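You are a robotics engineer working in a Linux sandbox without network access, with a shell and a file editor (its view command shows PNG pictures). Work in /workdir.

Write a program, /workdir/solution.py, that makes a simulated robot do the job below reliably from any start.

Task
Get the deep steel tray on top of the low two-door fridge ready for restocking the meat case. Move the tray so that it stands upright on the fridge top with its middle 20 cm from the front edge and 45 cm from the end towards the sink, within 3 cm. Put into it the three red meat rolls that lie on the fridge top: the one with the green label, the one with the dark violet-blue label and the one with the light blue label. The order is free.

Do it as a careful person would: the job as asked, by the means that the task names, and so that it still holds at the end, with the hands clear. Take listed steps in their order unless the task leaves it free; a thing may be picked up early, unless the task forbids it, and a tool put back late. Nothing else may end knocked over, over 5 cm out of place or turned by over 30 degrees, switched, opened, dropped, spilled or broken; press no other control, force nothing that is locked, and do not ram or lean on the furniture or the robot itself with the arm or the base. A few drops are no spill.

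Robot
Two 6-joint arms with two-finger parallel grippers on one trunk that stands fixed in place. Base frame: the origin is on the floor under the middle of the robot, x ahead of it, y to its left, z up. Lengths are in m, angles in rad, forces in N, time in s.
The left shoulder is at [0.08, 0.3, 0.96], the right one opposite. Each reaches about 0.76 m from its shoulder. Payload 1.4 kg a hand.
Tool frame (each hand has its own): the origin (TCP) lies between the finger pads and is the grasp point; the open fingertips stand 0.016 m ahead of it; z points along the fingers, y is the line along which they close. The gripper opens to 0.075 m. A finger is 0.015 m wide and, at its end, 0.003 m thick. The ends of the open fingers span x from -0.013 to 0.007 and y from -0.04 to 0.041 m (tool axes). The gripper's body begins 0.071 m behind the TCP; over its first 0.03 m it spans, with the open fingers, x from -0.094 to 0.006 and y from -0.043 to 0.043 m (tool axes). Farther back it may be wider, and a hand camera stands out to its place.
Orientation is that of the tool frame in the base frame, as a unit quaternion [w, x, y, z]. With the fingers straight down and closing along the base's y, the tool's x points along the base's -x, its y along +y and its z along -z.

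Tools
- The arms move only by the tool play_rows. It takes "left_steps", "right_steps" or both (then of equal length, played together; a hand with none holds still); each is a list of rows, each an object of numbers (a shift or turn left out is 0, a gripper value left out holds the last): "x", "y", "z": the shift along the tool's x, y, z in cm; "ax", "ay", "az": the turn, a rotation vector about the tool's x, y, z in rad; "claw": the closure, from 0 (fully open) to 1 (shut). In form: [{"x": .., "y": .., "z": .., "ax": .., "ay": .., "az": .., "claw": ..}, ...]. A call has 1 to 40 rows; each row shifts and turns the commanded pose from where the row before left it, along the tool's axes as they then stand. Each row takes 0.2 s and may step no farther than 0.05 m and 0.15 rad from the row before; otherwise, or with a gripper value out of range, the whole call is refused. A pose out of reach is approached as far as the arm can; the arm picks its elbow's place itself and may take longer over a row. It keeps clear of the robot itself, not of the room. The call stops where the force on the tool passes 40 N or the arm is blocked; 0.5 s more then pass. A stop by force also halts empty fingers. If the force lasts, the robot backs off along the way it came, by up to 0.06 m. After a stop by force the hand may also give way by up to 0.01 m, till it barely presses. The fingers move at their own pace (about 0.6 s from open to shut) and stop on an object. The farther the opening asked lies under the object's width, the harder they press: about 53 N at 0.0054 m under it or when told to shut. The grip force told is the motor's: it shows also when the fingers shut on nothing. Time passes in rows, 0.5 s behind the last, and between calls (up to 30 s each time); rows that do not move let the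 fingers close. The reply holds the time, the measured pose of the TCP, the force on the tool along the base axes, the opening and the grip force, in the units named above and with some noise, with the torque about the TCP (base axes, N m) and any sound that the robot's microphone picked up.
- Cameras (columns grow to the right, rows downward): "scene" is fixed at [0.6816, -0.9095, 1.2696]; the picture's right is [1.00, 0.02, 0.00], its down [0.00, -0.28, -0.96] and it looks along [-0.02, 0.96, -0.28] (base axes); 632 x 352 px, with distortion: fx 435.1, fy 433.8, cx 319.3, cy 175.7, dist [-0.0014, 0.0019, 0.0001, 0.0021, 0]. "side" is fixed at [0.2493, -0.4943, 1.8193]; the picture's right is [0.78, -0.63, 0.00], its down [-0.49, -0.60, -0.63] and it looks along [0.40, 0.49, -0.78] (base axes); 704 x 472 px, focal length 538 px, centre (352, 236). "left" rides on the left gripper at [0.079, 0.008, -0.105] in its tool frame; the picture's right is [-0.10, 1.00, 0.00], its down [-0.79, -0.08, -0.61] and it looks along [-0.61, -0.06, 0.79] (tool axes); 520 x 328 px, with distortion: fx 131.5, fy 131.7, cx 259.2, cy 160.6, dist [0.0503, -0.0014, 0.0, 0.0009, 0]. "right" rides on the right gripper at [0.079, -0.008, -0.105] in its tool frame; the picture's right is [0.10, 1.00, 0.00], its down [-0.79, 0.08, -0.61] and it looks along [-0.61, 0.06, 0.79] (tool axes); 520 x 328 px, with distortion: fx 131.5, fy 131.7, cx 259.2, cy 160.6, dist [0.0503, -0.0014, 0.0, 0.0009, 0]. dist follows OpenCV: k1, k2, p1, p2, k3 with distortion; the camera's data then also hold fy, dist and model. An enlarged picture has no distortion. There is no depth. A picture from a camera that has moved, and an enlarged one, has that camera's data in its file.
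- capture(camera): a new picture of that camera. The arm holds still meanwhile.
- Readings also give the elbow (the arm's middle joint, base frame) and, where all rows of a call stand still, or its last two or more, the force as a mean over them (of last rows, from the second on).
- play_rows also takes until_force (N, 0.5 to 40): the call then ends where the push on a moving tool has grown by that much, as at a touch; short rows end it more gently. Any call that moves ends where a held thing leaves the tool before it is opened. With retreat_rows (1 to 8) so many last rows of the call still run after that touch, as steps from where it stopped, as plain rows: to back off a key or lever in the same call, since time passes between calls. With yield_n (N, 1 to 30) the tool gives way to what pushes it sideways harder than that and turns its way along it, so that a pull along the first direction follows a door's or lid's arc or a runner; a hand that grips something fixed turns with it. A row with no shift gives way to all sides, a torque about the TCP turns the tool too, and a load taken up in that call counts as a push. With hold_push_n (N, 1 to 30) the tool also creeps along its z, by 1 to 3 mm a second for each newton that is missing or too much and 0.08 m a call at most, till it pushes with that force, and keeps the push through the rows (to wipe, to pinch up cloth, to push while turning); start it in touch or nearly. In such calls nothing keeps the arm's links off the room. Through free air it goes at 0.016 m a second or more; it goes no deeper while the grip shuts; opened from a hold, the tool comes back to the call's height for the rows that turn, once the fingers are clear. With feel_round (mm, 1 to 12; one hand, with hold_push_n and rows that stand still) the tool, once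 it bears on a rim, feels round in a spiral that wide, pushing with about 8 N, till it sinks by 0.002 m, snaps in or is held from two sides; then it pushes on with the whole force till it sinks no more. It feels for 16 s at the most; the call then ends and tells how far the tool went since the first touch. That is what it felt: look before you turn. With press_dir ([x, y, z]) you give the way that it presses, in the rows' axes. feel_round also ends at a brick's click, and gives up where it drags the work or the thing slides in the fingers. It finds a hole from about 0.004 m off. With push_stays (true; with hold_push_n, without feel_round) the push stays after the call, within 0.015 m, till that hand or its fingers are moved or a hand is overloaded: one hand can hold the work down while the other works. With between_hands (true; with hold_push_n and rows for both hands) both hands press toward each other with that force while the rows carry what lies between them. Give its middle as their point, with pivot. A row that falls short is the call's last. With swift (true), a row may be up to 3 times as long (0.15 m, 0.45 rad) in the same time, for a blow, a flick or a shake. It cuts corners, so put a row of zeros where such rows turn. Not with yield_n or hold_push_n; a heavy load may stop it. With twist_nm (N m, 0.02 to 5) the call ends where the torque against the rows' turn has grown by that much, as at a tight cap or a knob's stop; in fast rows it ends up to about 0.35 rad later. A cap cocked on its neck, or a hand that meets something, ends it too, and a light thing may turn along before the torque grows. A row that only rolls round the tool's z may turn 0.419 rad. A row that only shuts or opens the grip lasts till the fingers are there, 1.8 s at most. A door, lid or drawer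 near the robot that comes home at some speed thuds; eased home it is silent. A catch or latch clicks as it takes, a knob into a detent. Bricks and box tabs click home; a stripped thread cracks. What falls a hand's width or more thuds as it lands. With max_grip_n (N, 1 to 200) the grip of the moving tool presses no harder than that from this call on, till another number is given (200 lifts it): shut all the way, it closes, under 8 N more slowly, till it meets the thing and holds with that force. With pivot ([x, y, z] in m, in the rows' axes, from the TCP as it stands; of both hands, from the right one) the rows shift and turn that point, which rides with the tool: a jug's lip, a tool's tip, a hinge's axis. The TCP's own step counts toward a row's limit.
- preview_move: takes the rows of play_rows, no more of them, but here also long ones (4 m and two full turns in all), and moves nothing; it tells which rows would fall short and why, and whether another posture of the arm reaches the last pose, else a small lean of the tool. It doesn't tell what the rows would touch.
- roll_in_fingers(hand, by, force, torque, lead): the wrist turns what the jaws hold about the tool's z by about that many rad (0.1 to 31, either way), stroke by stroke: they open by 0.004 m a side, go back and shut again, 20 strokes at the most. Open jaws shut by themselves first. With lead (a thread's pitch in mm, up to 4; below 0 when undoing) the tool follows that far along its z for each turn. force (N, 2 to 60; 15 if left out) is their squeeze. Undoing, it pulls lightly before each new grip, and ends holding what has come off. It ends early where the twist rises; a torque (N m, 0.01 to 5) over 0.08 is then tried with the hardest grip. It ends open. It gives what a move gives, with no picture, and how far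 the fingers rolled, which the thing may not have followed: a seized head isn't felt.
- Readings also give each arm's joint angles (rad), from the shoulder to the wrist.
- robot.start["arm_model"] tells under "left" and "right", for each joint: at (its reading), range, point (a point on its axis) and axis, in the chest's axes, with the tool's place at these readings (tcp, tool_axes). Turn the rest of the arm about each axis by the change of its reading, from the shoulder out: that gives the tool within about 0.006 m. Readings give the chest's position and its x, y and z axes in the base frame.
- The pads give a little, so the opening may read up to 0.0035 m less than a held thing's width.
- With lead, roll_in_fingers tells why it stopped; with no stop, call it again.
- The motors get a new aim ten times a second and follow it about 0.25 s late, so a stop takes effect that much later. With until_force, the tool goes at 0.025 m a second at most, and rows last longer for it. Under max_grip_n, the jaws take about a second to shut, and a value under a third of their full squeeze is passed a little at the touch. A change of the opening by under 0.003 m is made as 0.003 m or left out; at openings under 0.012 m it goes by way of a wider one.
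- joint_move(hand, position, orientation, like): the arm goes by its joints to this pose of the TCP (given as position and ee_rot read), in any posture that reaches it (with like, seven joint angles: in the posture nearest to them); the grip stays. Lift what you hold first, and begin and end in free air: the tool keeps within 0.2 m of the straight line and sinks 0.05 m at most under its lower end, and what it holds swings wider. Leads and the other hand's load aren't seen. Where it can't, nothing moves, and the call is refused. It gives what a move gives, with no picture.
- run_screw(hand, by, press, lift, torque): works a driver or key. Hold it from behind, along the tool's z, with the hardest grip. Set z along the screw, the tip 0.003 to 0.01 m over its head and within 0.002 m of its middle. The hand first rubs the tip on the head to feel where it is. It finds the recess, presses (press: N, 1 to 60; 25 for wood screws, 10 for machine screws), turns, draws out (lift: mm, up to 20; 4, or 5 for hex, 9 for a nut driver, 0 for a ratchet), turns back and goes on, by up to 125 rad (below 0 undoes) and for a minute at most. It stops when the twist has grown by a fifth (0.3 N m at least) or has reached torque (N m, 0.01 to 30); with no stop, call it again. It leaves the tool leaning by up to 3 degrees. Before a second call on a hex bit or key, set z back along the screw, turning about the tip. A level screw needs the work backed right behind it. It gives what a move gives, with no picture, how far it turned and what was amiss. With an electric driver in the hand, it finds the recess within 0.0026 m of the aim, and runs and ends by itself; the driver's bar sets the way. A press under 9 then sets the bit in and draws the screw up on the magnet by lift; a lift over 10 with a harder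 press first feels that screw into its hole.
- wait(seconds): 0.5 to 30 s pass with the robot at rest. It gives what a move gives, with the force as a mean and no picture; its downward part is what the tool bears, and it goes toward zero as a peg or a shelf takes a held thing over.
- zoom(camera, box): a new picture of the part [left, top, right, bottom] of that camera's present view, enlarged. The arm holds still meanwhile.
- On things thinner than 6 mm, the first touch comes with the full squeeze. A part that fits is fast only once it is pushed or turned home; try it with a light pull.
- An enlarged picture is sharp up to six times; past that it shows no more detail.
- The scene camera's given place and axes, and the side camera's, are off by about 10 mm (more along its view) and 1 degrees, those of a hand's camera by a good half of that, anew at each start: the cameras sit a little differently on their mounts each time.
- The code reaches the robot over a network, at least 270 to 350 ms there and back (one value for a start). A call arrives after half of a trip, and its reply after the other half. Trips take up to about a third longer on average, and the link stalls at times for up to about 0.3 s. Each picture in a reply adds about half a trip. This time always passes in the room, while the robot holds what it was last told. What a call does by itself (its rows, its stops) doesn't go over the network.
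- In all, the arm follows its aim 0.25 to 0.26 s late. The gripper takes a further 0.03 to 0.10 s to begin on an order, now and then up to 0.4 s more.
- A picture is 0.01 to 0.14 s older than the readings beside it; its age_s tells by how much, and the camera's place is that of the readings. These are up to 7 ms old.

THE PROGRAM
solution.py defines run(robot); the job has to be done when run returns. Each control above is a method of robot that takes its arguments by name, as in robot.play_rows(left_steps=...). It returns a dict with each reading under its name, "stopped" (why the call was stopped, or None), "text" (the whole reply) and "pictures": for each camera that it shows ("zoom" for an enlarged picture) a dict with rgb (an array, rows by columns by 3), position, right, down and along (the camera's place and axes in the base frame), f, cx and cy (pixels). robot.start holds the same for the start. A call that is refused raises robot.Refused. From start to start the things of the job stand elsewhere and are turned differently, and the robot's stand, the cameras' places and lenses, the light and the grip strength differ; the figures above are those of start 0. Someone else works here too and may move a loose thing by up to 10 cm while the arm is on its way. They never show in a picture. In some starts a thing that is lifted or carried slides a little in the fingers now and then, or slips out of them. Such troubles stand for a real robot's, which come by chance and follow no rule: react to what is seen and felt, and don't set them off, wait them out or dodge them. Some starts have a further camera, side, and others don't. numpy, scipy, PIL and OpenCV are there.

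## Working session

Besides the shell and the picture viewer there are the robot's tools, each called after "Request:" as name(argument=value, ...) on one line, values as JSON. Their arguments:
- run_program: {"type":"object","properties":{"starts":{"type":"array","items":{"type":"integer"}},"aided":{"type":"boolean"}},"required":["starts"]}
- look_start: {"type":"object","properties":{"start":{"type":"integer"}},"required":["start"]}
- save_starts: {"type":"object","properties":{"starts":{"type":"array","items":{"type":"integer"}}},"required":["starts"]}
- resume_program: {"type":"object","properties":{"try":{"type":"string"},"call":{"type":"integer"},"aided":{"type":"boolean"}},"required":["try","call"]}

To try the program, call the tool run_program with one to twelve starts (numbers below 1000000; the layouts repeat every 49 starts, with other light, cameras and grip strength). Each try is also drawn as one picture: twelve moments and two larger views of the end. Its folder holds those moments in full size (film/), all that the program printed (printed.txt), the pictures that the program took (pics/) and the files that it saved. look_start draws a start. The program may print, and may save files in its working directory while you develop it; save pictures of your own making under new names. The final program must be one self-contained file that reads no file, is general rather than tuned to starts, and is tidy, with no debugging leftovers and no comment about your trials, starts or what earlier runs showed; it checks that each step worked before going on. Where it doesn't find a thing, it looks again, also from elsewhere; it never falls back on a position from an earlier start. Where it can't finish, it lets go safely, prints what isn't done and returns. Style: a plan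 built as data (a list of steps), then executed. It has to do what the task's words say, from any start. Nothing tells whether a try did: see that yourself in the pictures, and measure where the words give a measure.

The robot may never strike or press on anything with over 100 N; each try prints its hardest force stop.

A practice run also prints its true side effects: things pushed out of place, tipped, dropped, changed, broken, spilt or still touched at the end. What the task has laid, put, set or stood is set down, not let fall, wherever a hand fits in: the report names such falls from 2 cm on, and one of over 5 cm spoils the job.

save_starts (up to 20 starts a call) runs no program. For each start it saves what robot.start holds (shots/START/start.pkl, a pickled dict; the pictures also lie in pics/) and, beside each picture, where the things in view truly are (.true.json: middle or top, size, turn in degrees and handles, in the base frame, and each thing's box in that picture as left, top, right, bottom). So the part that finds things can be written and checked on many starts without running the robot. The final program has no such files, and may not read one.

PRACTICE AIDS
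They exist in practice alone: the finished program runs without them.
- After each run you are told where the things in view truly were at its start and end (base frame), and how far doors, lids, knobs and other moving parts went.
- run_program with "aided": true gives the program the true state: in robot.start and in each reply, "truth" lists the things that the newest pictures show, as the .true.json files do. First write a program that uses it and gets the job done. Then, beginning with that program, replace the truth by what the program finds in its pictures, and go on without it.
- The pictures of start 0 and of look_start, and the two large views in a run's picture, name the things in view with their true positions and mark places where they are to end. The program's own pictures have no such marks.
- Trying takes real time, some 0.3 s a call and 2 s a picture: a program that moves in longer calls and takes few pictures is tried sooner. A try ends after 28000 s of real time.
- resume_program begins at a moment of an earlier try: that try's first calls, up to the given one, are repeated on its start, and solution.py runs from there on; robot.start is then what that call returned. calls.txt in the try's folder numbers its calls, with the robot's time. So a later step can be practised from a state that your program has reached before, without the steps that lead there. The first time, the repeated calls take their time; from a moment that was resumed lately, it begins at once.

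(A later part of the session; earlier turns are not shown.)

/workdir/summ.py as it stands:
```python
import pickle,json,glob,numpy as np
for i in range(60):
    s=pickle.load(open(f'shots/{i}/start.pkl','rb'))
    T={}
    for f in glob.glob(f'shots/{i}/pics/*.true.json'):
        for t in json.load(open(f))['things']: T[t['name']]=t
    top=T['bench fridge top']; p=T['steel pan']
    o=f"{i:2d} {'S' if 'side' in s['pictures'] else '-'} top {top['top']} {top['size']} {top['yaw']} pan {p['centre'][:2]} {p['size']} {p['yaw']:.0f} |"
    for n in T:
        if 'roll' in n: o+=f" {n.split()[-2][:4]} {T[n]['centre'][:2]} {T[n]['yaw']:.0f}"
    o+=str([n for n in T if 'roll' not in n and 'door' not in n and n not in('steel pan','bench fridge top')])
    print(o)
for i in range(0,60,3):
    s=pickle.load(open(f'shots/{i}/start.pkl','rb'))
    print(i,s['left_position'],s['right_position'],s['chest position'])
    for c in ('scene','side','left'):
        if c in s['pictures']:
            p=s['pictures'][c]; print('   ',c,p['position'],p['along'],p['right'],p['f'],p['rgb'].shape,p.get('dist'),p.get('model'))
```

```bash
cd /workdir; sed -i "s/top=T\['bench fridge top'\]/top=T.get('bench fridge top',dict(top=0,size=0,yaw=0))/" summ.py; python3 summ.py | tail -n +29
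```

```text
28 S top 0 0 0 pan [0.738, 0.271] [0.325, 0.265, 0.1] -90 | beef [0.507, -0.212] 40 sirl [0.522, -0.033] -5 roun [0.814, -0.173] -151[]
29 S top [0.698, 0.13, 0.87] [0.888, 0.684] -90.0 pan [0.548, 0.324] [0.325, 0.265, 0.1] -90 | beef [0.515, -0.21] 88 sirl [0.418, -0.16] 81 roun [0.666, -0.191] 113[]
30 S top [0.698, 0.13, 0.87] [0.888, 0.684] -90.0 pan [0.468, 0.274] [0.325, 0.265, 0.1] -90 | beef [0.503, -0.253] -62 sirl [0.444, -0.011] -89 roun [0.708, -0.176] -5[]
31 S top [0.698, 0.13, 0.87] [0.888, 0.684] -90.0 pan [0.641, 0.287] [0.325, 0.265, 0.1] -90 | beef [0.558, -0.206] 91 sirl [0.429, -0.094] 93 roun [0.709, -0.276] 172[]
32 S top [0.698, 0.13, 0.87] [0.888, 0.684] -90.0 pan [0.71, 0.271] [0.325, 0.265, 0.1] -90 | beef [0.582, -0.114] 20 sirl [0.411, -0.158] 102 roun [0.804, -0.192] -155[]
33 S top [0.698, 0.13, 0.87] [0.888, 0.684] -90.0 pan [0.618, 0.292] [0.325, 0.265, 0.1] -90 | beef [0.476, -0.253] -168 sirl [0.477, -0.057] -89 roun [0.644, -0.163] 120[]
34 S top [0.648, 0.08, 0.87] [0.888, 0.684] -90.0 pan [0.675, 0.25] [0.325, 0.265, 0.1] -90 | beef [0.549, -0.225] -71 sirl [0.528, -0.047] -164 roun [0.782, -0.182] 58[]
35 S top [0.748, 0.08, 0.87] [0.888, 0.684] -90.0 pan [0.683, 0.256] [0.325, 0.265, 0.1] -90 | beef [0.615, -0.306] 40 sirl [0.485, -0.107] -133 roun [0.822, -0.301] -83[]
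36 S top [0.698, 0.13, 0.87] [0.888, 0.684] -90.0 pan [0.743, 0.266] [0.325, 0.265, 0.1] -90 | beef [0.521, -0.188] -10 sirl [0.418, -0.041] 70 roun [0.754, -0.232] 117[]
37 S top [0.648, -0.02, 0.87] [0.888, 0.684] -90.0 pan [0.477, 0.209] [0.325, 0.265, 0.1] -90 | beef [0.595, -0.397] 161 sirl [0.339, -0.184] -104 roun [0.8, -0.36] 16['log card']
38 S top 0 0 0 pan [0.696, 0.138] [0.325, 0.265, 0.1] -90 | beef [0.595, -0.256] 95 sirl [0.583, -0.076] -177 roun [0.763, -0.268] -163[]
39 S top [0.648, 0.18, 0.87] [0.888, 0.684] -90.0 pan [0.617, 0.171] [0.325, 0.265, 0.1] -90 | beef [0.558, -0.116] -63 sirl [0.393, -0.088] 111 roun [0.79, -0.084] -161[]
40 S top [0.698, 0.08, 0.87] [0.888, 0.684] -90.0 pan [0.696, 0.149] [0.325, 0.265, 0.1] -90 | beef [0.516, -0.268] 88 sirl [0.48, -0.046] 108 roun [0.789, -0.274] -142[]
41 S top [0.698, 0.13, 0.87] [0.888, 0.684] -90.0 pan [0.614, 0.206] [0.325, 0.265, 0.1] -90 | beef [0.479, -0.194] -86 sirl [0.383, -0.09] -90 roun [0.655, -0.127] -31[]
42 S top [0.648, 0.08, 0.87] [0.888, 0.684] -90.0 pan [0.509, 0.234] [0.325, 0.265, 0.1] -90 | beef [0.569, -0.246] 48 sirl [0.449, -0.04] -136 roun [0.805, -0.169] -57[]
43 S top [0.648, -0.02, 0.87] [0.888, 0.684] -90.0 pan [0.529, 0.215] [0.325, 0.265, 0.1] -90 | beef [0.574, -0.278] 163 sirl [0.368, -0.113] 156 roun [0.765, -0.299] -59['log card']
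44 S top [0.748, 0.18, 0.87] [0.888, 0.684] -90.0 pan [0.719, 0.214] [0.325, 0.265, 0.1] -90 | beef [0.603, -0.205] -169 sirl [0.46, 0.044] -4 roun [0.809, -0.126] 15[]
45 S top [0.648, 0.08, 0.87] [0.888, 0.684] -90.0 pan [0.543, 0.217] [0.325, 0.265, 0.1] -90 | beef [0.434, -0.197] 88 sirl [0.324, -0.183] 87 roun [0.622, -0.176] 23[]
46 S top [0.698, 0.13, 0.87] [0.888, 0.684] -90.0 pan [0.45, 0.21] [0.325, 0.265, 0.1] -90 | beef [0.516, -0.239] 3 sirl [0.555, -0.053] -33 roun [0.721, -0.248] -170[]
47 S top [0.698, 0.08, 0.87] [0.888, 0.684] -90.0 pan [0.533, 0.177] [0.325, 0.265, 0.1] -90 | beef [0.614, -0.224] -117 sirl [0.467, -0.137] 113 roun [0.779, -0.19] -103[]
48 S top [0.648, 0.13, 0.87] [0.888, 0.684] -90.0 pan [0.58, 0.162] [0.325, 0.265, 0.1] -90 | beef [0.548, -0.19] -70 sirl [0.362, -0.188] 38 roun [0.764, -0.165] -126['log card']
49 S top [0.698, 0.13, 0.87] [0.888, 0.684] -90.0 pan [0.627, 0.284] [0.325, 0.265, 0.1] -90 | beef [0.56, -0.253] -55 sirl [0.404, -0.126] 99 roun [0.753, -0.152] -13[]
50 S top [0.698, 0.13, 0.87] [0.888, 0.684] -90.0 pan [0.65, 0.204] [0.325, 0.265, 0.1] -90 | beef [0.483, -0.131] -87 sirl [0.373, -0.09] -90 roun [0.731, -0.217] -115[]
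51 S top [0.698, 0.03, 0.87] [0.888, 0.684] -90.0 pan [0.519, 0.274] [0.325, 0.265, 0.1] -90 | beef [0.482, -0.254] 71 sirl [0.373, -0.19] -90 roun [0.723, -0.24] 172['log card']
52 S top [0.698, 0.13, 0.87] [0.888, 0.684] -90.0 pan [0.602, 0.249] [0.325, 0.265, 0.1] -90 | beef [0.626, -0.192] -98 sirl [0.432, -0.121] 51 roun [0.762, -0.225] 46[]
53 S top [0.698, 0.08, 0.87] [0.888, 0.684] -90.0 pan [0.733, 0.095] [0.325, 0.265, 0.1] -90 | beef [0.607, -0.261] 108 sirl [0.469, -0.078] -157 roun [0.798, -0.177] -6['log card']
54 S top [0.698, 0.13, 0.87] [0.888, 0.684] -90.0 pan [0.594, 0.349] [0.325, 0.265, 0.1] -90 | beef [0.604, -0.205] -105 sirl [0.431, -0.196] -167 roun [0.836, -0.222] 9[]
55 S top [0.748, 0.08, 0.87] [0.888, 0.684] -90.0 pan [0.731, 0.174] [0.325, 0.265, 0.1] -90 | beef [0.547, -0.242] 90 sirl [0.448, -0.115] 97 roun [0.768, -0.241] -111[]
56 S top [0.648, 0.08, 0.87] [0.888, 0.684] -90.0 pan [0.575, 0.214] [0.325, 0.265, 0.1] -90 | beef [0.485, -0.311] 161 sirl [0.387, -0.116] -59 roun [0.748, -0.203] -123[]
57 S top [0.648, 0.08, 0.87] [0.888, 0.684] -90.0 pan [0.662, 0.256] [0.325, 0.265, 0.1] -90 | beef [0.526, -0.304] -129 sirl [0.447, -0.098] 72 roun [0.819, -0.218] -118[]
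58 S top [0.648, 0.08, 0.87] [0.888, 0.684] -90.0 pan [0.561, 0.207] [0.325, 0.265, 0.1] -90 | beef [0.531, -0.268] 3 sirl [0.409, -0.056] 52 roun [0.778, -0.258] -4[]
59 S top [0.748, 0.13, 0.87] [0.888, 0.684] -90.0 pan [0.571, 0.325] [0.325, 0.265, 0.1] -90 | beef [0.612, -0.256] 52 sirl [0.488, -0.051] 143 roun [0.801, -0.236] -38[]
0 [0.3073, 0.2979, 0.8854] [0.3029, -0.2984, 0.8846] [-0.0001, 0.0001, 0.9599]
    scene [ 0.6816 -0.9095  1.2696] [-0.0157  0.9596 -0.2808] [0.9999 0.0163 0.    ] 435.1 (352, 632, 3) [-0.0014  0.0019  0.0001  0.0021  0.    ] radial
    side [ 0.2493 -0.4943  1.8193] [ 0.3955  0.4897 -0.777 ] [ 0.778  -0.6283  0.    ] 538.4 (472, 704, 3) None None
    left [0.2276 0.3077 0.99  ] [ 0.616  -0.0701 -0.7847] [ 0.1062  0.9943 -0.0054] 131.5 (328, 520, 3) [ 0.0503 -0.0014  0.      0.0009  0.    ] radial
3 [0.308, 0.3023, 0.885] [0.3057, -0.2999, 0.8845] [-0.0, -0.0, 0.9601]
    scene [0.5266 1.139  1.3487] [ 0.0468 -0.9266 -0.373 ] [-0.9987 -0.0504  0.    ] 411.5 (352, 632, 3) [-0.0014  0.0019  0.0001  0.0021  0.    ] radial
    side [0.2193 0.5951 1.9159] [ 0.2295 -0.4432 -0.8665] [-0.888  -0.4598  0.    ] 402.4 (472, 704, 3) None None
    left [0.2279 0.3088 0.9894] [ 0.6179 -0.0553 -0.7843] [0.0988 0.9951 0.0076] 131.5 (328, 520, 3) [ 0.0503 -0.0014  0.      0.0009  0.    ] radial
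6 [0.3075, 0.2979, 0.8859] [0.3084, -0.3024, 0.8848] [0.0, 0.0, 0.96]
    scene [0.8911 0.2327 2.1239] [-0.2788 -0.2655 -0.9229] [-0.6897  0.7241  0.    ] 473.8 (352, 632, 3) [-0.0014  0.0019  0.0001  0.0021  0.    ] radial
    side [ 0.8683 -0.6485  1.847 ] [-0.2403  0.4919 -0.8369] [0.8985 0.439  0.    ] 430.1 (472, 704, 3) None None
    left [0.2281 0.3071 0.9903] [ 0.616  -0.0695 -0.7847] [ 0.1048  0.9945 -0.0059] 131.5 (328, 520, 3) [ 0.0503 -0.0014  0.      0.0009  0.    ] radial
9 [0.3049, 0.3024, 1.0328] [0.2379, -0.4621, 1.0344] [-0.0001, 0.0001, 0.9601]
    scene [0.7099 1.0018 1.4944] [-0.1699 -0.8468 -0.5041] [-0.9804  0.1968  0.    ] 417.5 (352, 632, 3) [-0.0014  0.0019  0.0001  0.0021  0.    ] radial
    side [ 0.4282 -1.1346  1.8452] [ 0.1639  0.8004 -0.5766] [ 0.9797 -0.2007  0.    ] 648.4 (472, 704, 3) None None
    left [0.2258 0.3103 1.1385] [ 0.607  -0.0516 -0.793 ] [0.0968 0.9952 0.0092] 131.5 (328, 520, 3) [ 0.0503 -0.0014  0.      0.0009  0.    ] radial
12 [0.237, 0.4629, 1.0347] [0.2945, -0.3784, 0.8851] [0.0002, -0.0, 0.9601]
    scene [ 0.725  -0.8919  1.3765] [-0.1094  0.9108 -0.3981] [0.9929 0.1193 0.    ] 392.5 (352, 632, 3) [-0.0014  0.0019  0.0001  0.0021  0.    ] radial
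    side [-0.0449  0.8164  2.0778] [ 0.3406 -0.5096 -0.7901] [-0.8314 -0.5556  0.    ] 536.2 (472, 704, 3) None None
    left [0.1575 0.4697 1.1398] [ 0.609  -0.0496 -0.7916] [0.0941 0.9955 0.01  ] 131.5 (328, 520, 3) [ 0.0503 -0.0014  0.      0.0009  0.    ] radial
15 [0.3048, 0.3021, 0.8845] [0.3066, -0.3026, 0.8846] [-0.0001, 0.0002, 0.9599]
    scene [ 0.5572 -0.8308  1.5051] [ 0.1624  0.8558 -0.4911] [ 0.9825 -0.1865  0.    ] 403.9 (352, 632, 3) [-0.0014  0.0019  0.0001  0.0021  0.    ] radial
    side [ 0.0983 -0.481   1.7227] [ 0.479   0.4646 -0.7448] [ 0.6963 -0.7178  0.    ] 434.0 (472, 704, 3) None None
    left [0.2256 0.3102 0.9903] [ 0.6073 -0.0563 -0.7925] [0.0981 0.9952 0.0046] 131.5 (328, 520, 3) [ 0.0503 -0.0014  0.      0.0009  0.    ] radial
18 [0.3086, 0.2999, 0.885] [0.3066, -0.2986, 0.8843] [0.0001, 0.0001, 0.9602]
    scene [ 0.892  -0.9365  1.2597] [-0.2478  0.9208 -0.3012] [0.9656 0.2598 0.    ] 394.4 (352, 632, 3) [-0.0014  0.0019  0.0001  0.0021  0.    ] radial
    side [0.8408 0.7975 1.814 ] [-0.2082 -0.6477 -0.7329] [-0.952  0.306  0.   ] 539.4 (472, 704, 3) None None
    left [0.228  0.3073 0.9892] [ 0.6177 -0.0588 -0.7842] [0.1052 0.9944 0.0083] 131.5 (328, 520, 3) [ 0.0503 -0.0014  0.      0.0009  0.    ] radial
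21 [0.3056, 0.2992, 0.8839] [0.3053, -0.299, 0.8838] [0.0, -0.0001, 0.9601]
    scene [ 0.8506 -0.8335  1.4682] [-0.195   0.8364 -0.5123] [0.9739 0.227  0.    ] 355.1 (352, 632, 3) [-0.0014  0.0019  0.0001  0.0021  0.    ] radial
    side [0.8323 1.0104 1.6385] [-0.212  -0.774  -0.5966] [-0.9645  0.2642  0.    ] 589.1 (472, 704, 3) None None
    left [0.2267 0.3081 0.989 ] [ 0.6089 -0.0651 -0.7906] [0.1086 0.9941 0.0018] 131.5 (328, 520, 3) [ 0.0503 -0.0014  0.      0.0009  0.    ] radial
24 [0.2928, 0.3791, 0.8848] [0.3067, -0.3002, 0.8846] [0.0001, 0.0, 0.9601]
    scene [0.6378 1.1174 1.4611] [-0.0677 -0.8795 -0.4711] [-0.997   0.0768  0.    ] 424.0 (352, 632, 3) [-0.0014  0.0019  0.0001  0.0021  0.    ] radial
    side [ 0.4256 -0.7258  1.664 ] [ 0.2464  0.7366 -0.6299] [ 0.9484 -0.3172  0.    ] 568.1 (472, 704, 3) None None
    left [0.2128 0.3856 0.9897] [ 0.6117 -0.0557 -0.7891] [0.1041 0.9946 0.0107] 131.5 (328, 520, 3) [ 0.0503 -0.0014  0.      0.0009  0.    ] radial
27 [0.2372, 0.4634, 1.0348] [0.2924, -0.3779, 0.8845] [-0.0002, 0.0, 0.9601]
    scene [0.4619 1.1039 1.3184] [ 0.0587 -0.9316 -0.3587] [-0.998  -0.0628  0.    ] 390.2 (352, 632, 3) [-0.0014  0.0019  0.0001  0.0021  0.    ] radial
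    side [ 0.0764 -0.642   1.5876] [ 0.4688  0.6123 -0.6366] [ 0.794  -0.6079  0.    ] 418.6 (472, 704, 3) None None
    left [0.1573 0.4698 1.1399] [ 0.61   -0.0487 -0.7909] [0.0935 0.9956 0.0108] 131.5 (328, 520, 3) [ 0.0503 -0.0014  0.      0.0009  0.    ] radial
30 [0.2373, 0.4643, 1.0355] [0.3053, -0.2993, 0.8843] [-0.0, 0.0001, 0.9601]
    scene [ 0.7582 -0.9308  1.2501] [-0.0252  0.9665 -0.2554] [0.9997 0.0261 0.    ] 451.4 (352, 632, 3) [-0.0014  0.0019  0.0001  0.0021  0.    ] radial
    side [ 0.5951 -0.6874  1.7877] [ 0.0501  0.6727 -0.7382] [ 0.9972 -0.0743  0.    ] 512.1 (472, 704, 3) None None
    left [0.1573 0.4698 1.1404] [ 0.6136 -0.0412 -0.7886] [0.091  0.9957 0.0188] 131.5 (328, 520, 3) [ 0.0503 -0.0014  0.      0.0009  0.    ] radial
33 [0.3089, 0.3003, 0.8853] [0.3067, -0.3021, 0.8842] [-0.0001, -0.0001, 0.9602]
    scene [0.6672 1.1518 1.4166] [-0.0812 -0.9037 -0.4203] [-0.996   0.0895  0.    ] 449.3 (352, 632, 3) [-0.0014  0.0019  0.0001  0.0021  0.    ] radial
    side [0.2598 0.8797 1.7593] [ 0.1685 -0.654  -0.7375] [-0.9684 -0.2495  0.    ] 456.9 (472, 704, 3) None None
    left [0.2282 0.3083 0.9894] [ 0.6216 -0.0659 -0.7806] [ 0.0977  0.9952 -0.0063] 131.5 (328, 520, 3) [ 0.0503 -0.0014  0.      0.0009  0.    ] radial
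36 [0.3057, 0.2981, 0.8852] [0.3063, -0.3003, 0.8846] [-0.0001, 0.0002, 0.9599]
    scene [ 0.7687 -1.2352  1.4249] [-0.0936  0.9447 -0.3142] [0.9951 0.0986 0.    ] 473.8 (352, 632, 3) [-0.0014  0.0019  0.0001  0.0021  0.    ] radial
    side [ 0.1592 -0.4518  1.8198] [ 0.444   0.3977 -0.803 ] [ 0.6672 -0.7448  0.    ] 434.3 (472, 704, 3) None None
    left [0.2267 0.3078 0.9901] [ 0.6093 -0.0698 -0.79  ] [ 0.106   0.9943 -0.0062] 131.5 (328, 520, 3) [ 0.0503 -0.0014  0.      0.0009  0.    ] radial
39 [0.2368, 0.4622, 1.0343] [0.2921, -0.3773, 0.8847] [0.0001, -0.0, 0.96]
    scene [ 0.8446 -0.8454  1.4565] [-0.2236  0.8513 -0.4746] [0.9672 0.254  0.    ] 388.3 (352, 632, 3) [-0.0014  0.0019  0.0001  0.0021  0.    ] radial
    side [0.6643 0.8309 1.8767] [-0.0802 -0.5662 -0.8204] [-0.9901  0.1403  0.    ] 502.9 (472, 704, 3) None None
    left [0.1577 0.4696 1.1395] [ 0.6084 -0.0532 -0.7919] [0.0943 0.9956 0.0055] 131.5 (328, 520, 3) [ 0.0503 -0.0014  0.      0.0009  0.    ] radial
42 [0.3033, 0.3022, 1.0326] [0.2375, -0.4625, 1.0343] [0.0001, 0.0002, 0.96]
    scene [ 0.8143 -0.9621  1.3892] [-0.2881  0.8624 -0.4164] [0.9485 0.3169 0.    ] 370.9 (352, 632, 3) [-0.0014  0.0019  0.0001  0.0021  0.    ] radial
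    side [ 0.1603 -0.6252  1.7788] [ 0.418   0.5826 -0.697 ] [ 0.8125 -0.583   0.    ] 618.1 (472, 704, 3) None None
    left [0.2252 0.3089 1.1387] [ 0.5986 -0.0554 -0.7992] [0.0986 0.9951 0.005 ] 131.5 (328, 520, 3) [ 0.0503 -0.0014  0.      0.0009  0.    ] radial
45 [0.3058, 0.3001, 1.0333] [0.2382, -0.4617, 1.0343] [0.0, 0.0, 0.9601]
    scene [0.5787 1.4025 1.3272] [-0.0269 -0.9688 -0.2465] [-0.9996  0.0277  0.    ] 473.8 (352, 632, 3) [-0.0014  0.0019  0.0001  0.0021  0.    ] radial
    side [ 0.8178 -0.7498  1.7308] [-0.2711  0.6176 -0.7383] [0.9157 0.4019 0.    ] 425.8 (472, 704, 3) None None
    left [0.2262 0.3073 1.1384] [ 0.6121 -0.0608 -0.7885] [0.1067 0.9942 0.0062] 131.5 (328, 520, 3) [ 0.0503 -0.0014  0.      0.0009  0.    ] radial
48 [0.2365, 0.463, 1.0346] [0.2925, -0.3782, 0.8843] [0.0001, 0.0001, 0.96]
    scene [0.6359 1.1219 1.2842] [-0.1234 -0.9476 -0.2946] [-0.9916  0.1292  0.    ] 428.2 (352, 632, 3) [-0.0014  0.0019  0.0001  0.0021  0.    ] radial
    side [ 0.7214 -0.7071  1.7396] [-0.1239  0.6614 -0.7397] [0.9829 0.1841 0.    ] 494.3 (472, 704, 3) None None
    left [0.1575 0.4686 1.1398] [ 0.6077 -0.0493 -0.7927] [0.0917 0.9958 0.0084] 131.5 (328, 520, 3) [ 0.0503 -0.0014  0.      0.0009  0.    ] radial
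51 [0.2365, 0.4626, 1.0345] [0.2931, -0.3763, 0.8845] [-0.0002, -0.0002, 0.9598]
    scene [0.7656 1.3284 1.6521] [-0.133  -0.8747 -0.4661] [-0.9886  0.1503  0.    ] 473.8 (352, 632, 3) [-0.0014  0.0019  0.0001  0.0021  0.    ] radial
    side [0.4237 0.6379 1.9432] [ 0.0599 -0.4966 -0.8659] [-0.9928 -0.1198  0.    ] 478.8 (472, 704, 3) None None
    left [0.1571 0.4693 1.1399] [ 0.607  -0.0497 -0.7932] [0.0925 0.9957 0.0086] 131.5 (328, 520, 3) [ 0.0503 -0.0014  0.      0.0009  0.    ] radial
54 [0.3066, 0.3028, 0.8847] [0.3027, -0.2993, 0.8843] [0.0, 0.0002, 0.96]
    scene [ 0.7265 -0.8837  1.3625] [-0.0387  0.925  -0.3779] [0.9991 0.0418 0.    ] 397.8 (352, 632, 3) [-0.0014  0.0019  0.0001  0.0021  0.    ] radial
    side [0.1639 0.8336 1.6838] [ 0.3028 -0.6481 -0.6987] [-0.906  -0.4233  0.    ] 423.7 (472, 704, 3) None None
    left [0.2272 0.3096 0.9896] [ 0.6147 -0.054  -0.7869] [0.0968 0.9953 0.0072] 131.5 (328, 520, 3) [ 0.0503 -0.0014  0.      0.0009  0.    ] radial
57 [0.306, 0.2977, 1.0332] [0.2382, -0.4614, 1.034] [0.0, -0.0001, 0.9599]
    scene [0.706  1.067  1.2763] [-0.1924 -0.942  -0.2749] [-0.9798  0.2001  0.    ] 440.6 (352, 632, 3) [-0.0014  0.0019  0.0001  0.0021  0.    ] radial
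    side [ 0.6607 -0.7489  1.7963] [-0.0822  0.6629 -0.7442] [0.9924 0.1231 0.    ] 482.0 (472, 704, 3) None None
    left [0.2262 0.3074 1.1383] [ 0.6129 -0.0687 -0.7871] [ 0.1058  0.9944 -0.0045] 131.5 (328, 520, 3) [ 0.0503 -0.0014  0.      0.0009  0.    ] radial
```

```bash
cd /workdir; cat > mont.py <<'E'
import pickle,sys,numpy as np,cv2
def mont(ims,cols,w=None):
    h=max(i.shape[0] for i in ims); W=max(i.shape[1] for i in ims)
    rows=(len(ims)+cols-1)//cols
    o=np.zeros((rows*h,cols*W,3),np.uint8)
    for k,i in enumerate(ims): o[k//cols*h:k//cols*h+i.shape[0],k%cols*W:k%cols*W+i.shape[1]]=i
    return o
if __name__=='__main__':
    cam=sys.argv[1]; ids=list(map(int,sys.argv[3:]))
    ims=[]
    for i in ids:
        im=pickle.load(open(f'shots/{i}/start.pkl','rb'))['pictures'][cam]['rgb'][:,:,::-1].copy()
        cv2.putText(im,str(i),(5,20),0,0.7,(0,255,255),2); ims.append(im)
    cv2.imwrite(sys.argv[2],mont(ims,3))
E
python3 mont.py scene /tmp/m1.png 0 1 2 3 4 5 6 7 8 9 10 11;python3 mont.py side /tmp/m2.png 0 1 2 3 4 5 6 7 8
```

```text
(no output)
```

View /tmp/m1.png

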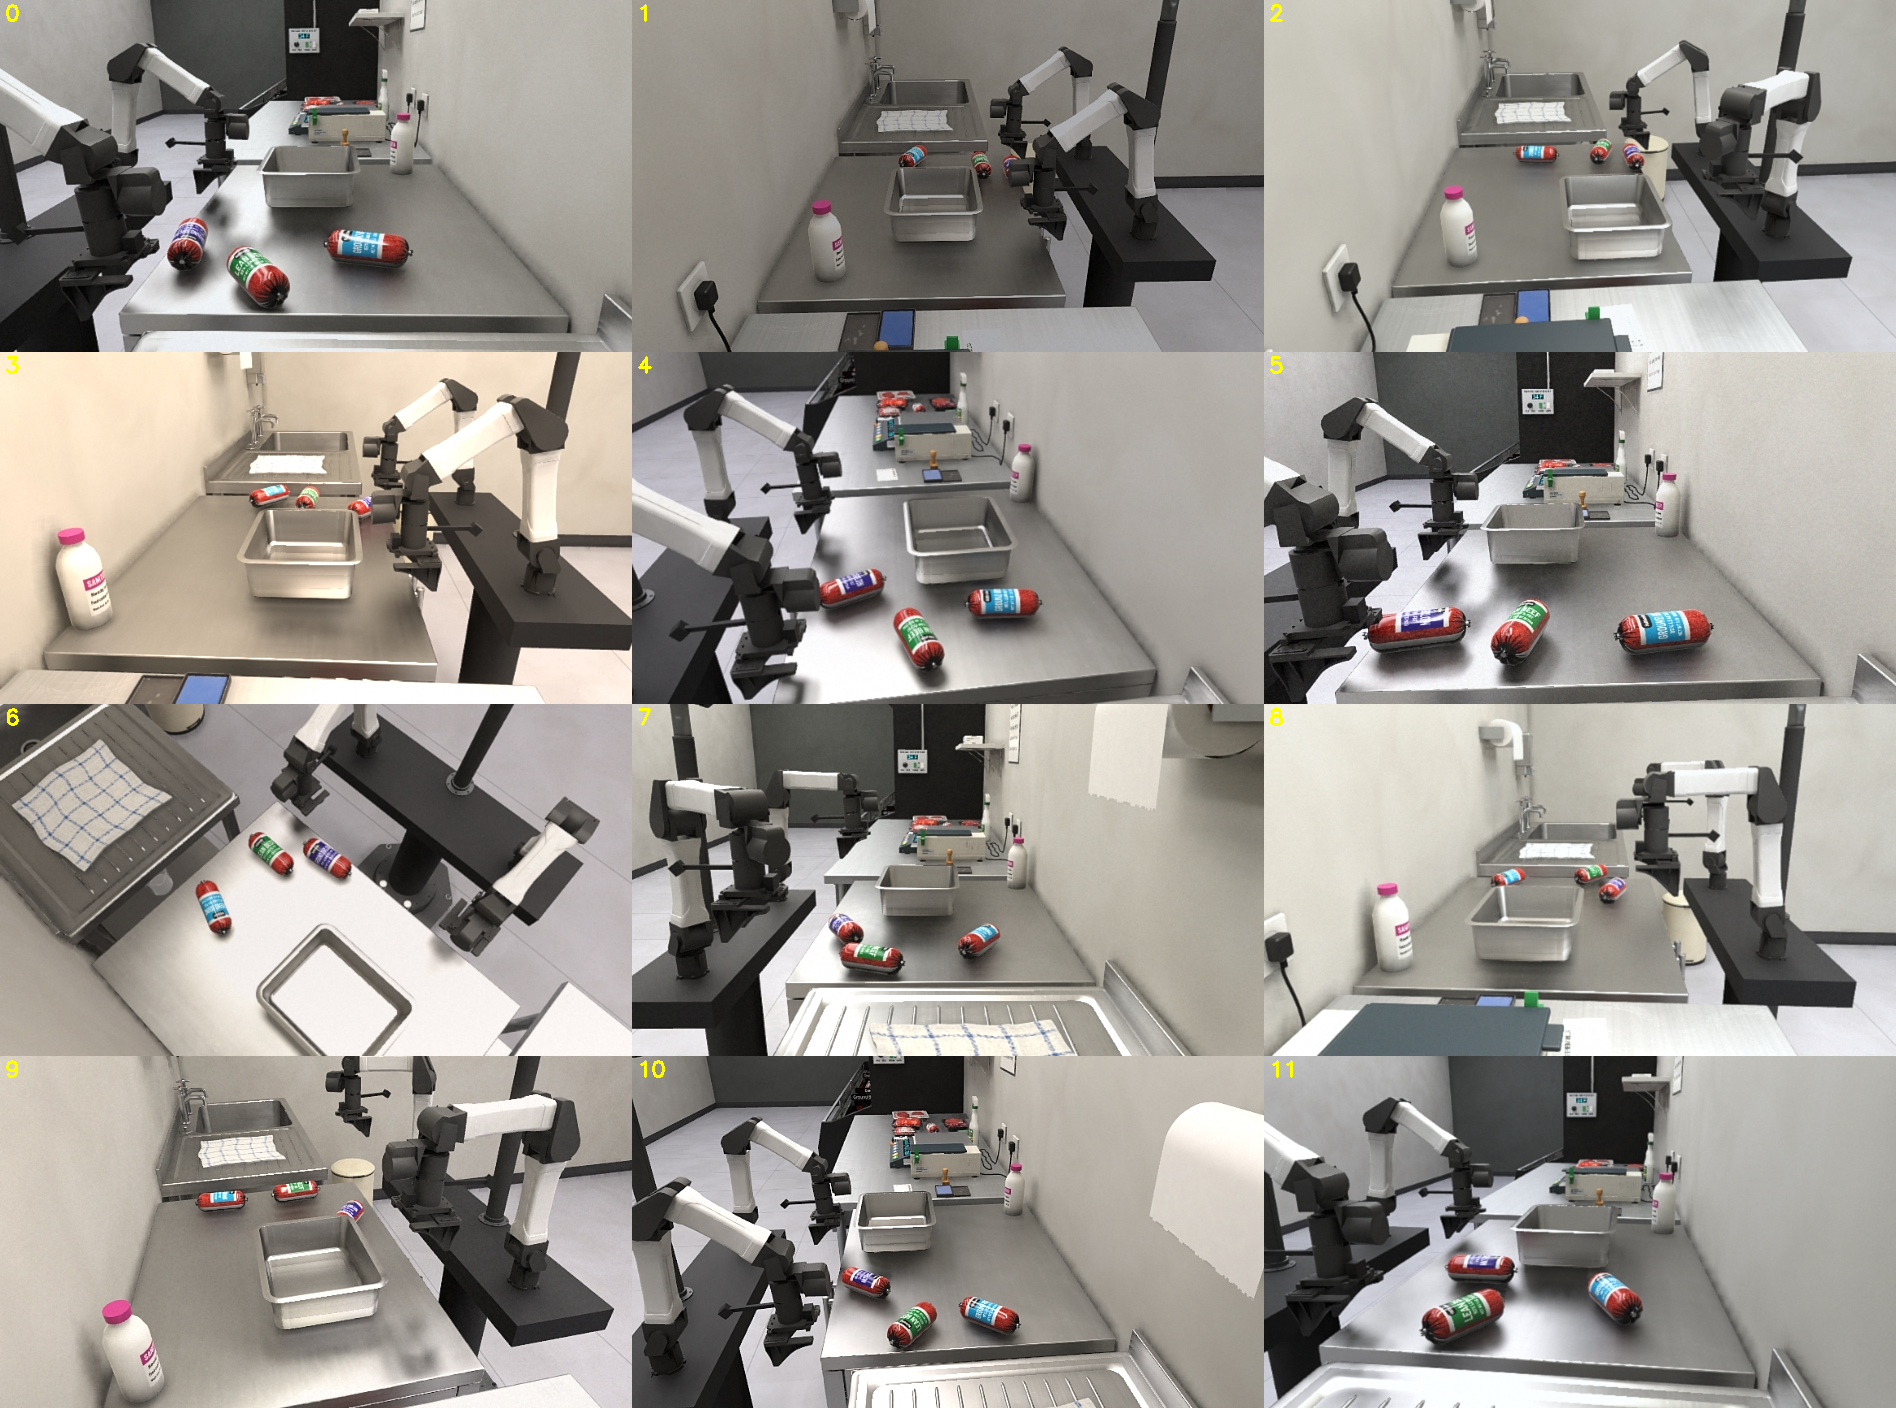

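View /tmp/m2.png

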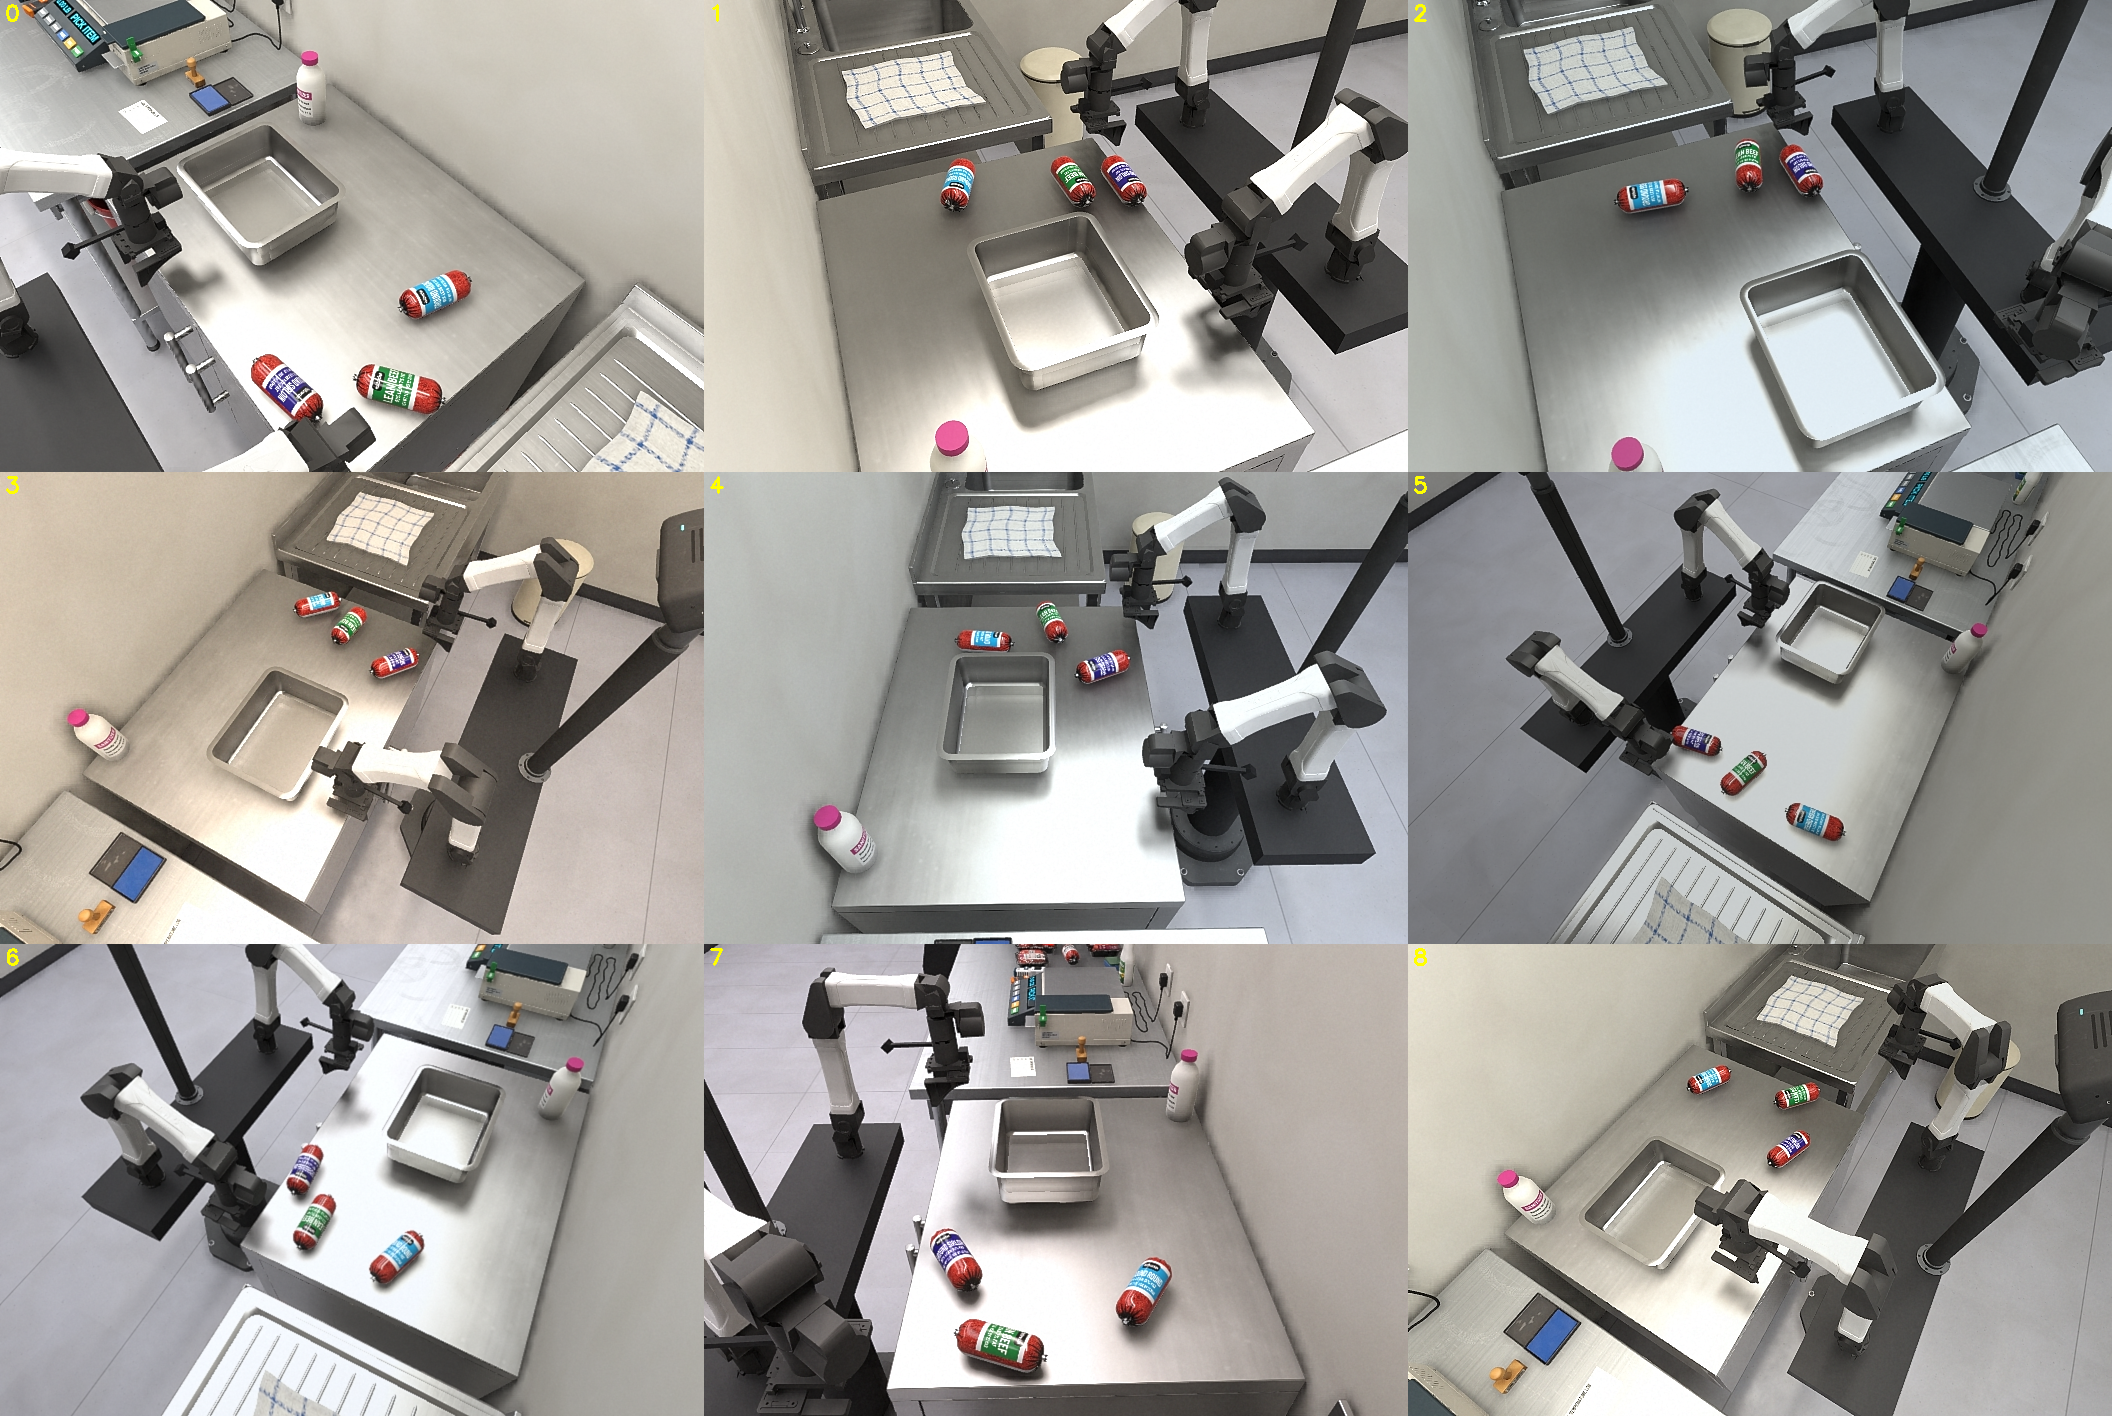

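```bash
mkdir -p /workdir/dev; cd /workdir; cat > solution.py <<'E'
import numpy as np, time
from scipy.spatial.transform import Rotation as Rot
def show(tag,r,h='right'):
    print(tag,r['clock'],r[h+'_position'],r[h+'_ee_rot'],r[h+'_contact_force'],r[h+'_grip_width'],r['stopped'],list(r.get('pictures',{})))
def run(robot):
    print([a for a in dir(robot) if not a.startswith('_')])
    print(robot.start.keys())
    r=robot.play_rows(left_steps=[{'z':-4}]*5,right_steps=[{'z':-4}]*5); show('up',r); print(r['text']); print(r.keys())
    for k in range(3):
        r=robot.play_rows(right_steps=[{}]); show('still',r)
    r=robot.play_rows(right_steps=[{'x':-1}]); show('1cm',r)
    r=robot.play_rows(right_steps=[{'x':-0.3}]); show('3mm',r)
    r=robot.play_rows(right_steps=[{'x':-0.3}]); show('3mm',r)
    r=robot.play_rows(right_steps=[{'x':0.3}]); show('-3mm',r)
    r=robot.play_rows(right_steps=[{'x':0.3}]); show('-3mm',r)
    r=robot.play_rows(right_steps=[{'x':1}]); show('-1cm',r)
    r=robot.preview_move(right_steps=[{'x':-40}]); print(r)
    r=robot.play_rows(right_steps=[{'ay':-0.1}]*6); show('tilt',r)
    r=robot.capture(camera='right'); print(r['text'],r.keys())
    r=robot.zoom(camera='scene',box=[150,190,450,330]); print(r['text']); p=r['pictures']['zoom']; print({a:(b if a!='rgb' else b.shape) for a,b in p.items()})
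    r=robot.zoom(camera='scene',box=[310,210,420,280]);p=r['pictures']['zoom']; print({a:(b if a!='rgb' else b.shape) for a,b in p.items()})
    r=robot.zoom(camera='right',box=[130,60,390,280]);p=r['pictures']['zoom']; print({a:(b if a!='rgb' else b.shape) for a,b in p.items()})
    r=robot.zoom(camera='scene',box=[0,0,632,352]);p=r['pictures']['zoom']; print({a:(b if a!='rgb' else b.shape) for a,b in p.items()})
    r=robot.zoom(camera='scene',box=[245,130,375,220]);p=r['pictures']['zoom']; print({a:(b if a!='rgb' else b.shape) for a,b in p.items()})
    r=robot.zoom(camera='scene',box=[150,30,290,220]);p=r['pictures']['zoom']; print({a:(b if a!='rgb' else b.shape) for a,b in p.items()})
    print(r.get('truth'))
E
```

```text
(no output)
```

Request:
run_program(starts=[0], aided=true)

```text
start 0: the program ran to its end; ended at 17 s after 19 calls; force stops 0; side effects: none; picture: runs/004_start0/film.png
truly, at the start (base frame, m): steel pan middle [0.627, 0.284, 0.92], turned -90.0 degrees; bench fridge top top [0.698, 0.13, 0.87], turned -90.0 degrees; one-pound lean beef roll middle [0.56, -0.253, 0.901], turned -55.0 degrees; one-pound ground sirloin roll middle [0.404, -0.126, 0.901], turned 99.0 degrees; one-pound ground round roll middle [0.753, -0.152, 0.901], turned -13.0 degrees; left bench fridge door middle [0.37, 0.353, 0.546], turned to 0.0 degrees (shut 0.0, open 105.0); right bench fridge door middle [0.37, -0.093, 0.546], turned to 0.0 degrees (shut 0.0, open 105.0)
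truly, at the end (base frame, m): steel pan middle [0.627, 0.284, 0.92], turned -90.0 degrees; bench fridge top top [0.698, 0.13, 0.87], turned -90.0 degrees; one-pound lean beef roll middle [0.56, -0.253, 0.901], turned -55.0 degrees; one-pound ground sirloin roll middle [0.404, -0.126, 0.901], turned 99.0 degrees; one-pound ground round roll middle [0.753, -0.152, 0.901], turned -13.0 degrees
truly, parts that move: left bench fridge door turns from 0 (shut) to 105 (open) degrees: 0 at the start, 0 to 0 on the way, 0 at the end; right bench fridge door turns from 0 (shut) to 105 (open) degrees: 0 at the start, 0 to 0 on the way, 0 at the end
t_top_z': [0.87, 0.931]}], 'pictures': {}}
tilt 13.5 [0.3054, -0.2985, 1.0321] [0.29, -0.004, 0.957, 0.002] [2.1, 2.3, 3.1] 0.0751 None []
taken dict_keys(['stopped', 'text', 'taken', 'truth', 'pictures'])
2.10 times; it has an f, cx and cy of its own
{'position': array([ 0.6816, -0.9095,  1.2696]), 'right': array([0.9999, 0.0163, 0.    ]), 'down': array([ 0.0046, -0.2808, -0.9598]), 'along': array([-0.0157,  0.9596, -0.2808]), 'f': 915.6, 'cx': 357.4, 'cy': -2.8, 'age_s': 0.028, 'rgb': (351, 632, 3)}
{'position': array([ 0.6816, -0.9095,  1.2696]), 'right': array([0.9999, 0.0163, 0.    ]), 'down': array([ 0.0046, -0.2808, -0.9598]), 'along': array([-0.0157,  0.9596, -0.2808]), 'f': 2176.4, 'cx': 87.9, 'cy': -172.2, 'age_s': 0.024, 'rgb': (351, 632, 3)}
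{'position': array([ 0.181 , -0.308 ,  1.0759]), 'right': array([-0.0913,  0.9943, -0.0539]), 'down': array([0.3152, 0.0802, 0.9456]), 'along': array([ 0.9446,  0.0693, -0.3208]), 'f': 202.5, 'cx': 259.3, 'cy': 150.4, 'age_s': 0.025, 'rgb': (327, 520, 3)}
{'position': array([ 0.6816, -0.9095,  1.2696]), 'right': array([0.9999, 0.0163, 0.    ]), 'down': array([ 0.0046, -0.2808, -0.9598]), 'along': array([-0.0157,  0.9596, -0.2808]), 'f': 431.4, 'cx': 320.0, 'cy': 175.2, 'age_s': 0.052, 'rgb': (351, 632, 3)}
{'position': array([ 0.6816, -0.9095,  1.2696]), 'right': array([0.9999, 0.0163, 0.    ]), 'down': array([ 0.0046, -0.2808, -0.9598]), 'along': array([-0.0157,  0.9596, -0.2808]), 'f': 1691.2, 'cx': 352.4, 'cy': 178.3, 'age_s': 0.024, 'rgb': (351, 632, 3)}
{'position': array([ 0.6816, -0.9095,  1.2696]), 'right': array([0.9999, 0.0163, 0.    ]), 'down': array([ 0.0046, -0.2808, -0.9598]), 'along': array([-0.0157,  0.9596, -0.2808]), 'f': 800.1, 'cx': 499.1, 'cy': 269.1, 'age_s': 0.023, 'rgb': (351, 632, 3)}
[{'name': 'steel pan', 'centre': [0.627, 0.284, 0.92], 'size': [0.325, 0.265, 0.1], 'yaw': -90.0, 'tilt': 0, 'foot_top_z': [0.87, 0.97]}, {'name': 'bench fridge top', 'top': [0.698, 0.13, 0.87], 'size': [0.888, 0.684], 'yaw': -90.0}, {'name': 'one-pound lean beef roll', 'centre': [0.56, -0.253, 0.901], 'size': [0.166, 0.063, 0.062], 'yaw': -55.0, 'tilt': 0, 'foot_top_z': [0.87, 0.931]}, {'name': 'one-pound ground sirloin roll', 'centre': [0.404, -0.126, 0.901], 'size': [0.166, 0.063, 0.062], 'yaw': 99.0, 'tilt': 0, 'foot_top_z': [0.87, 0.931]}, {'name': 'one-pound ground round roll', 'centre': [0.753, -0.152, 0.901], 'size': [0.166, 0.063, 0.062], 'yaw': -13.0, 'tilt': 0, 'foot_top_z': [0.87, 0.931]}]
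```

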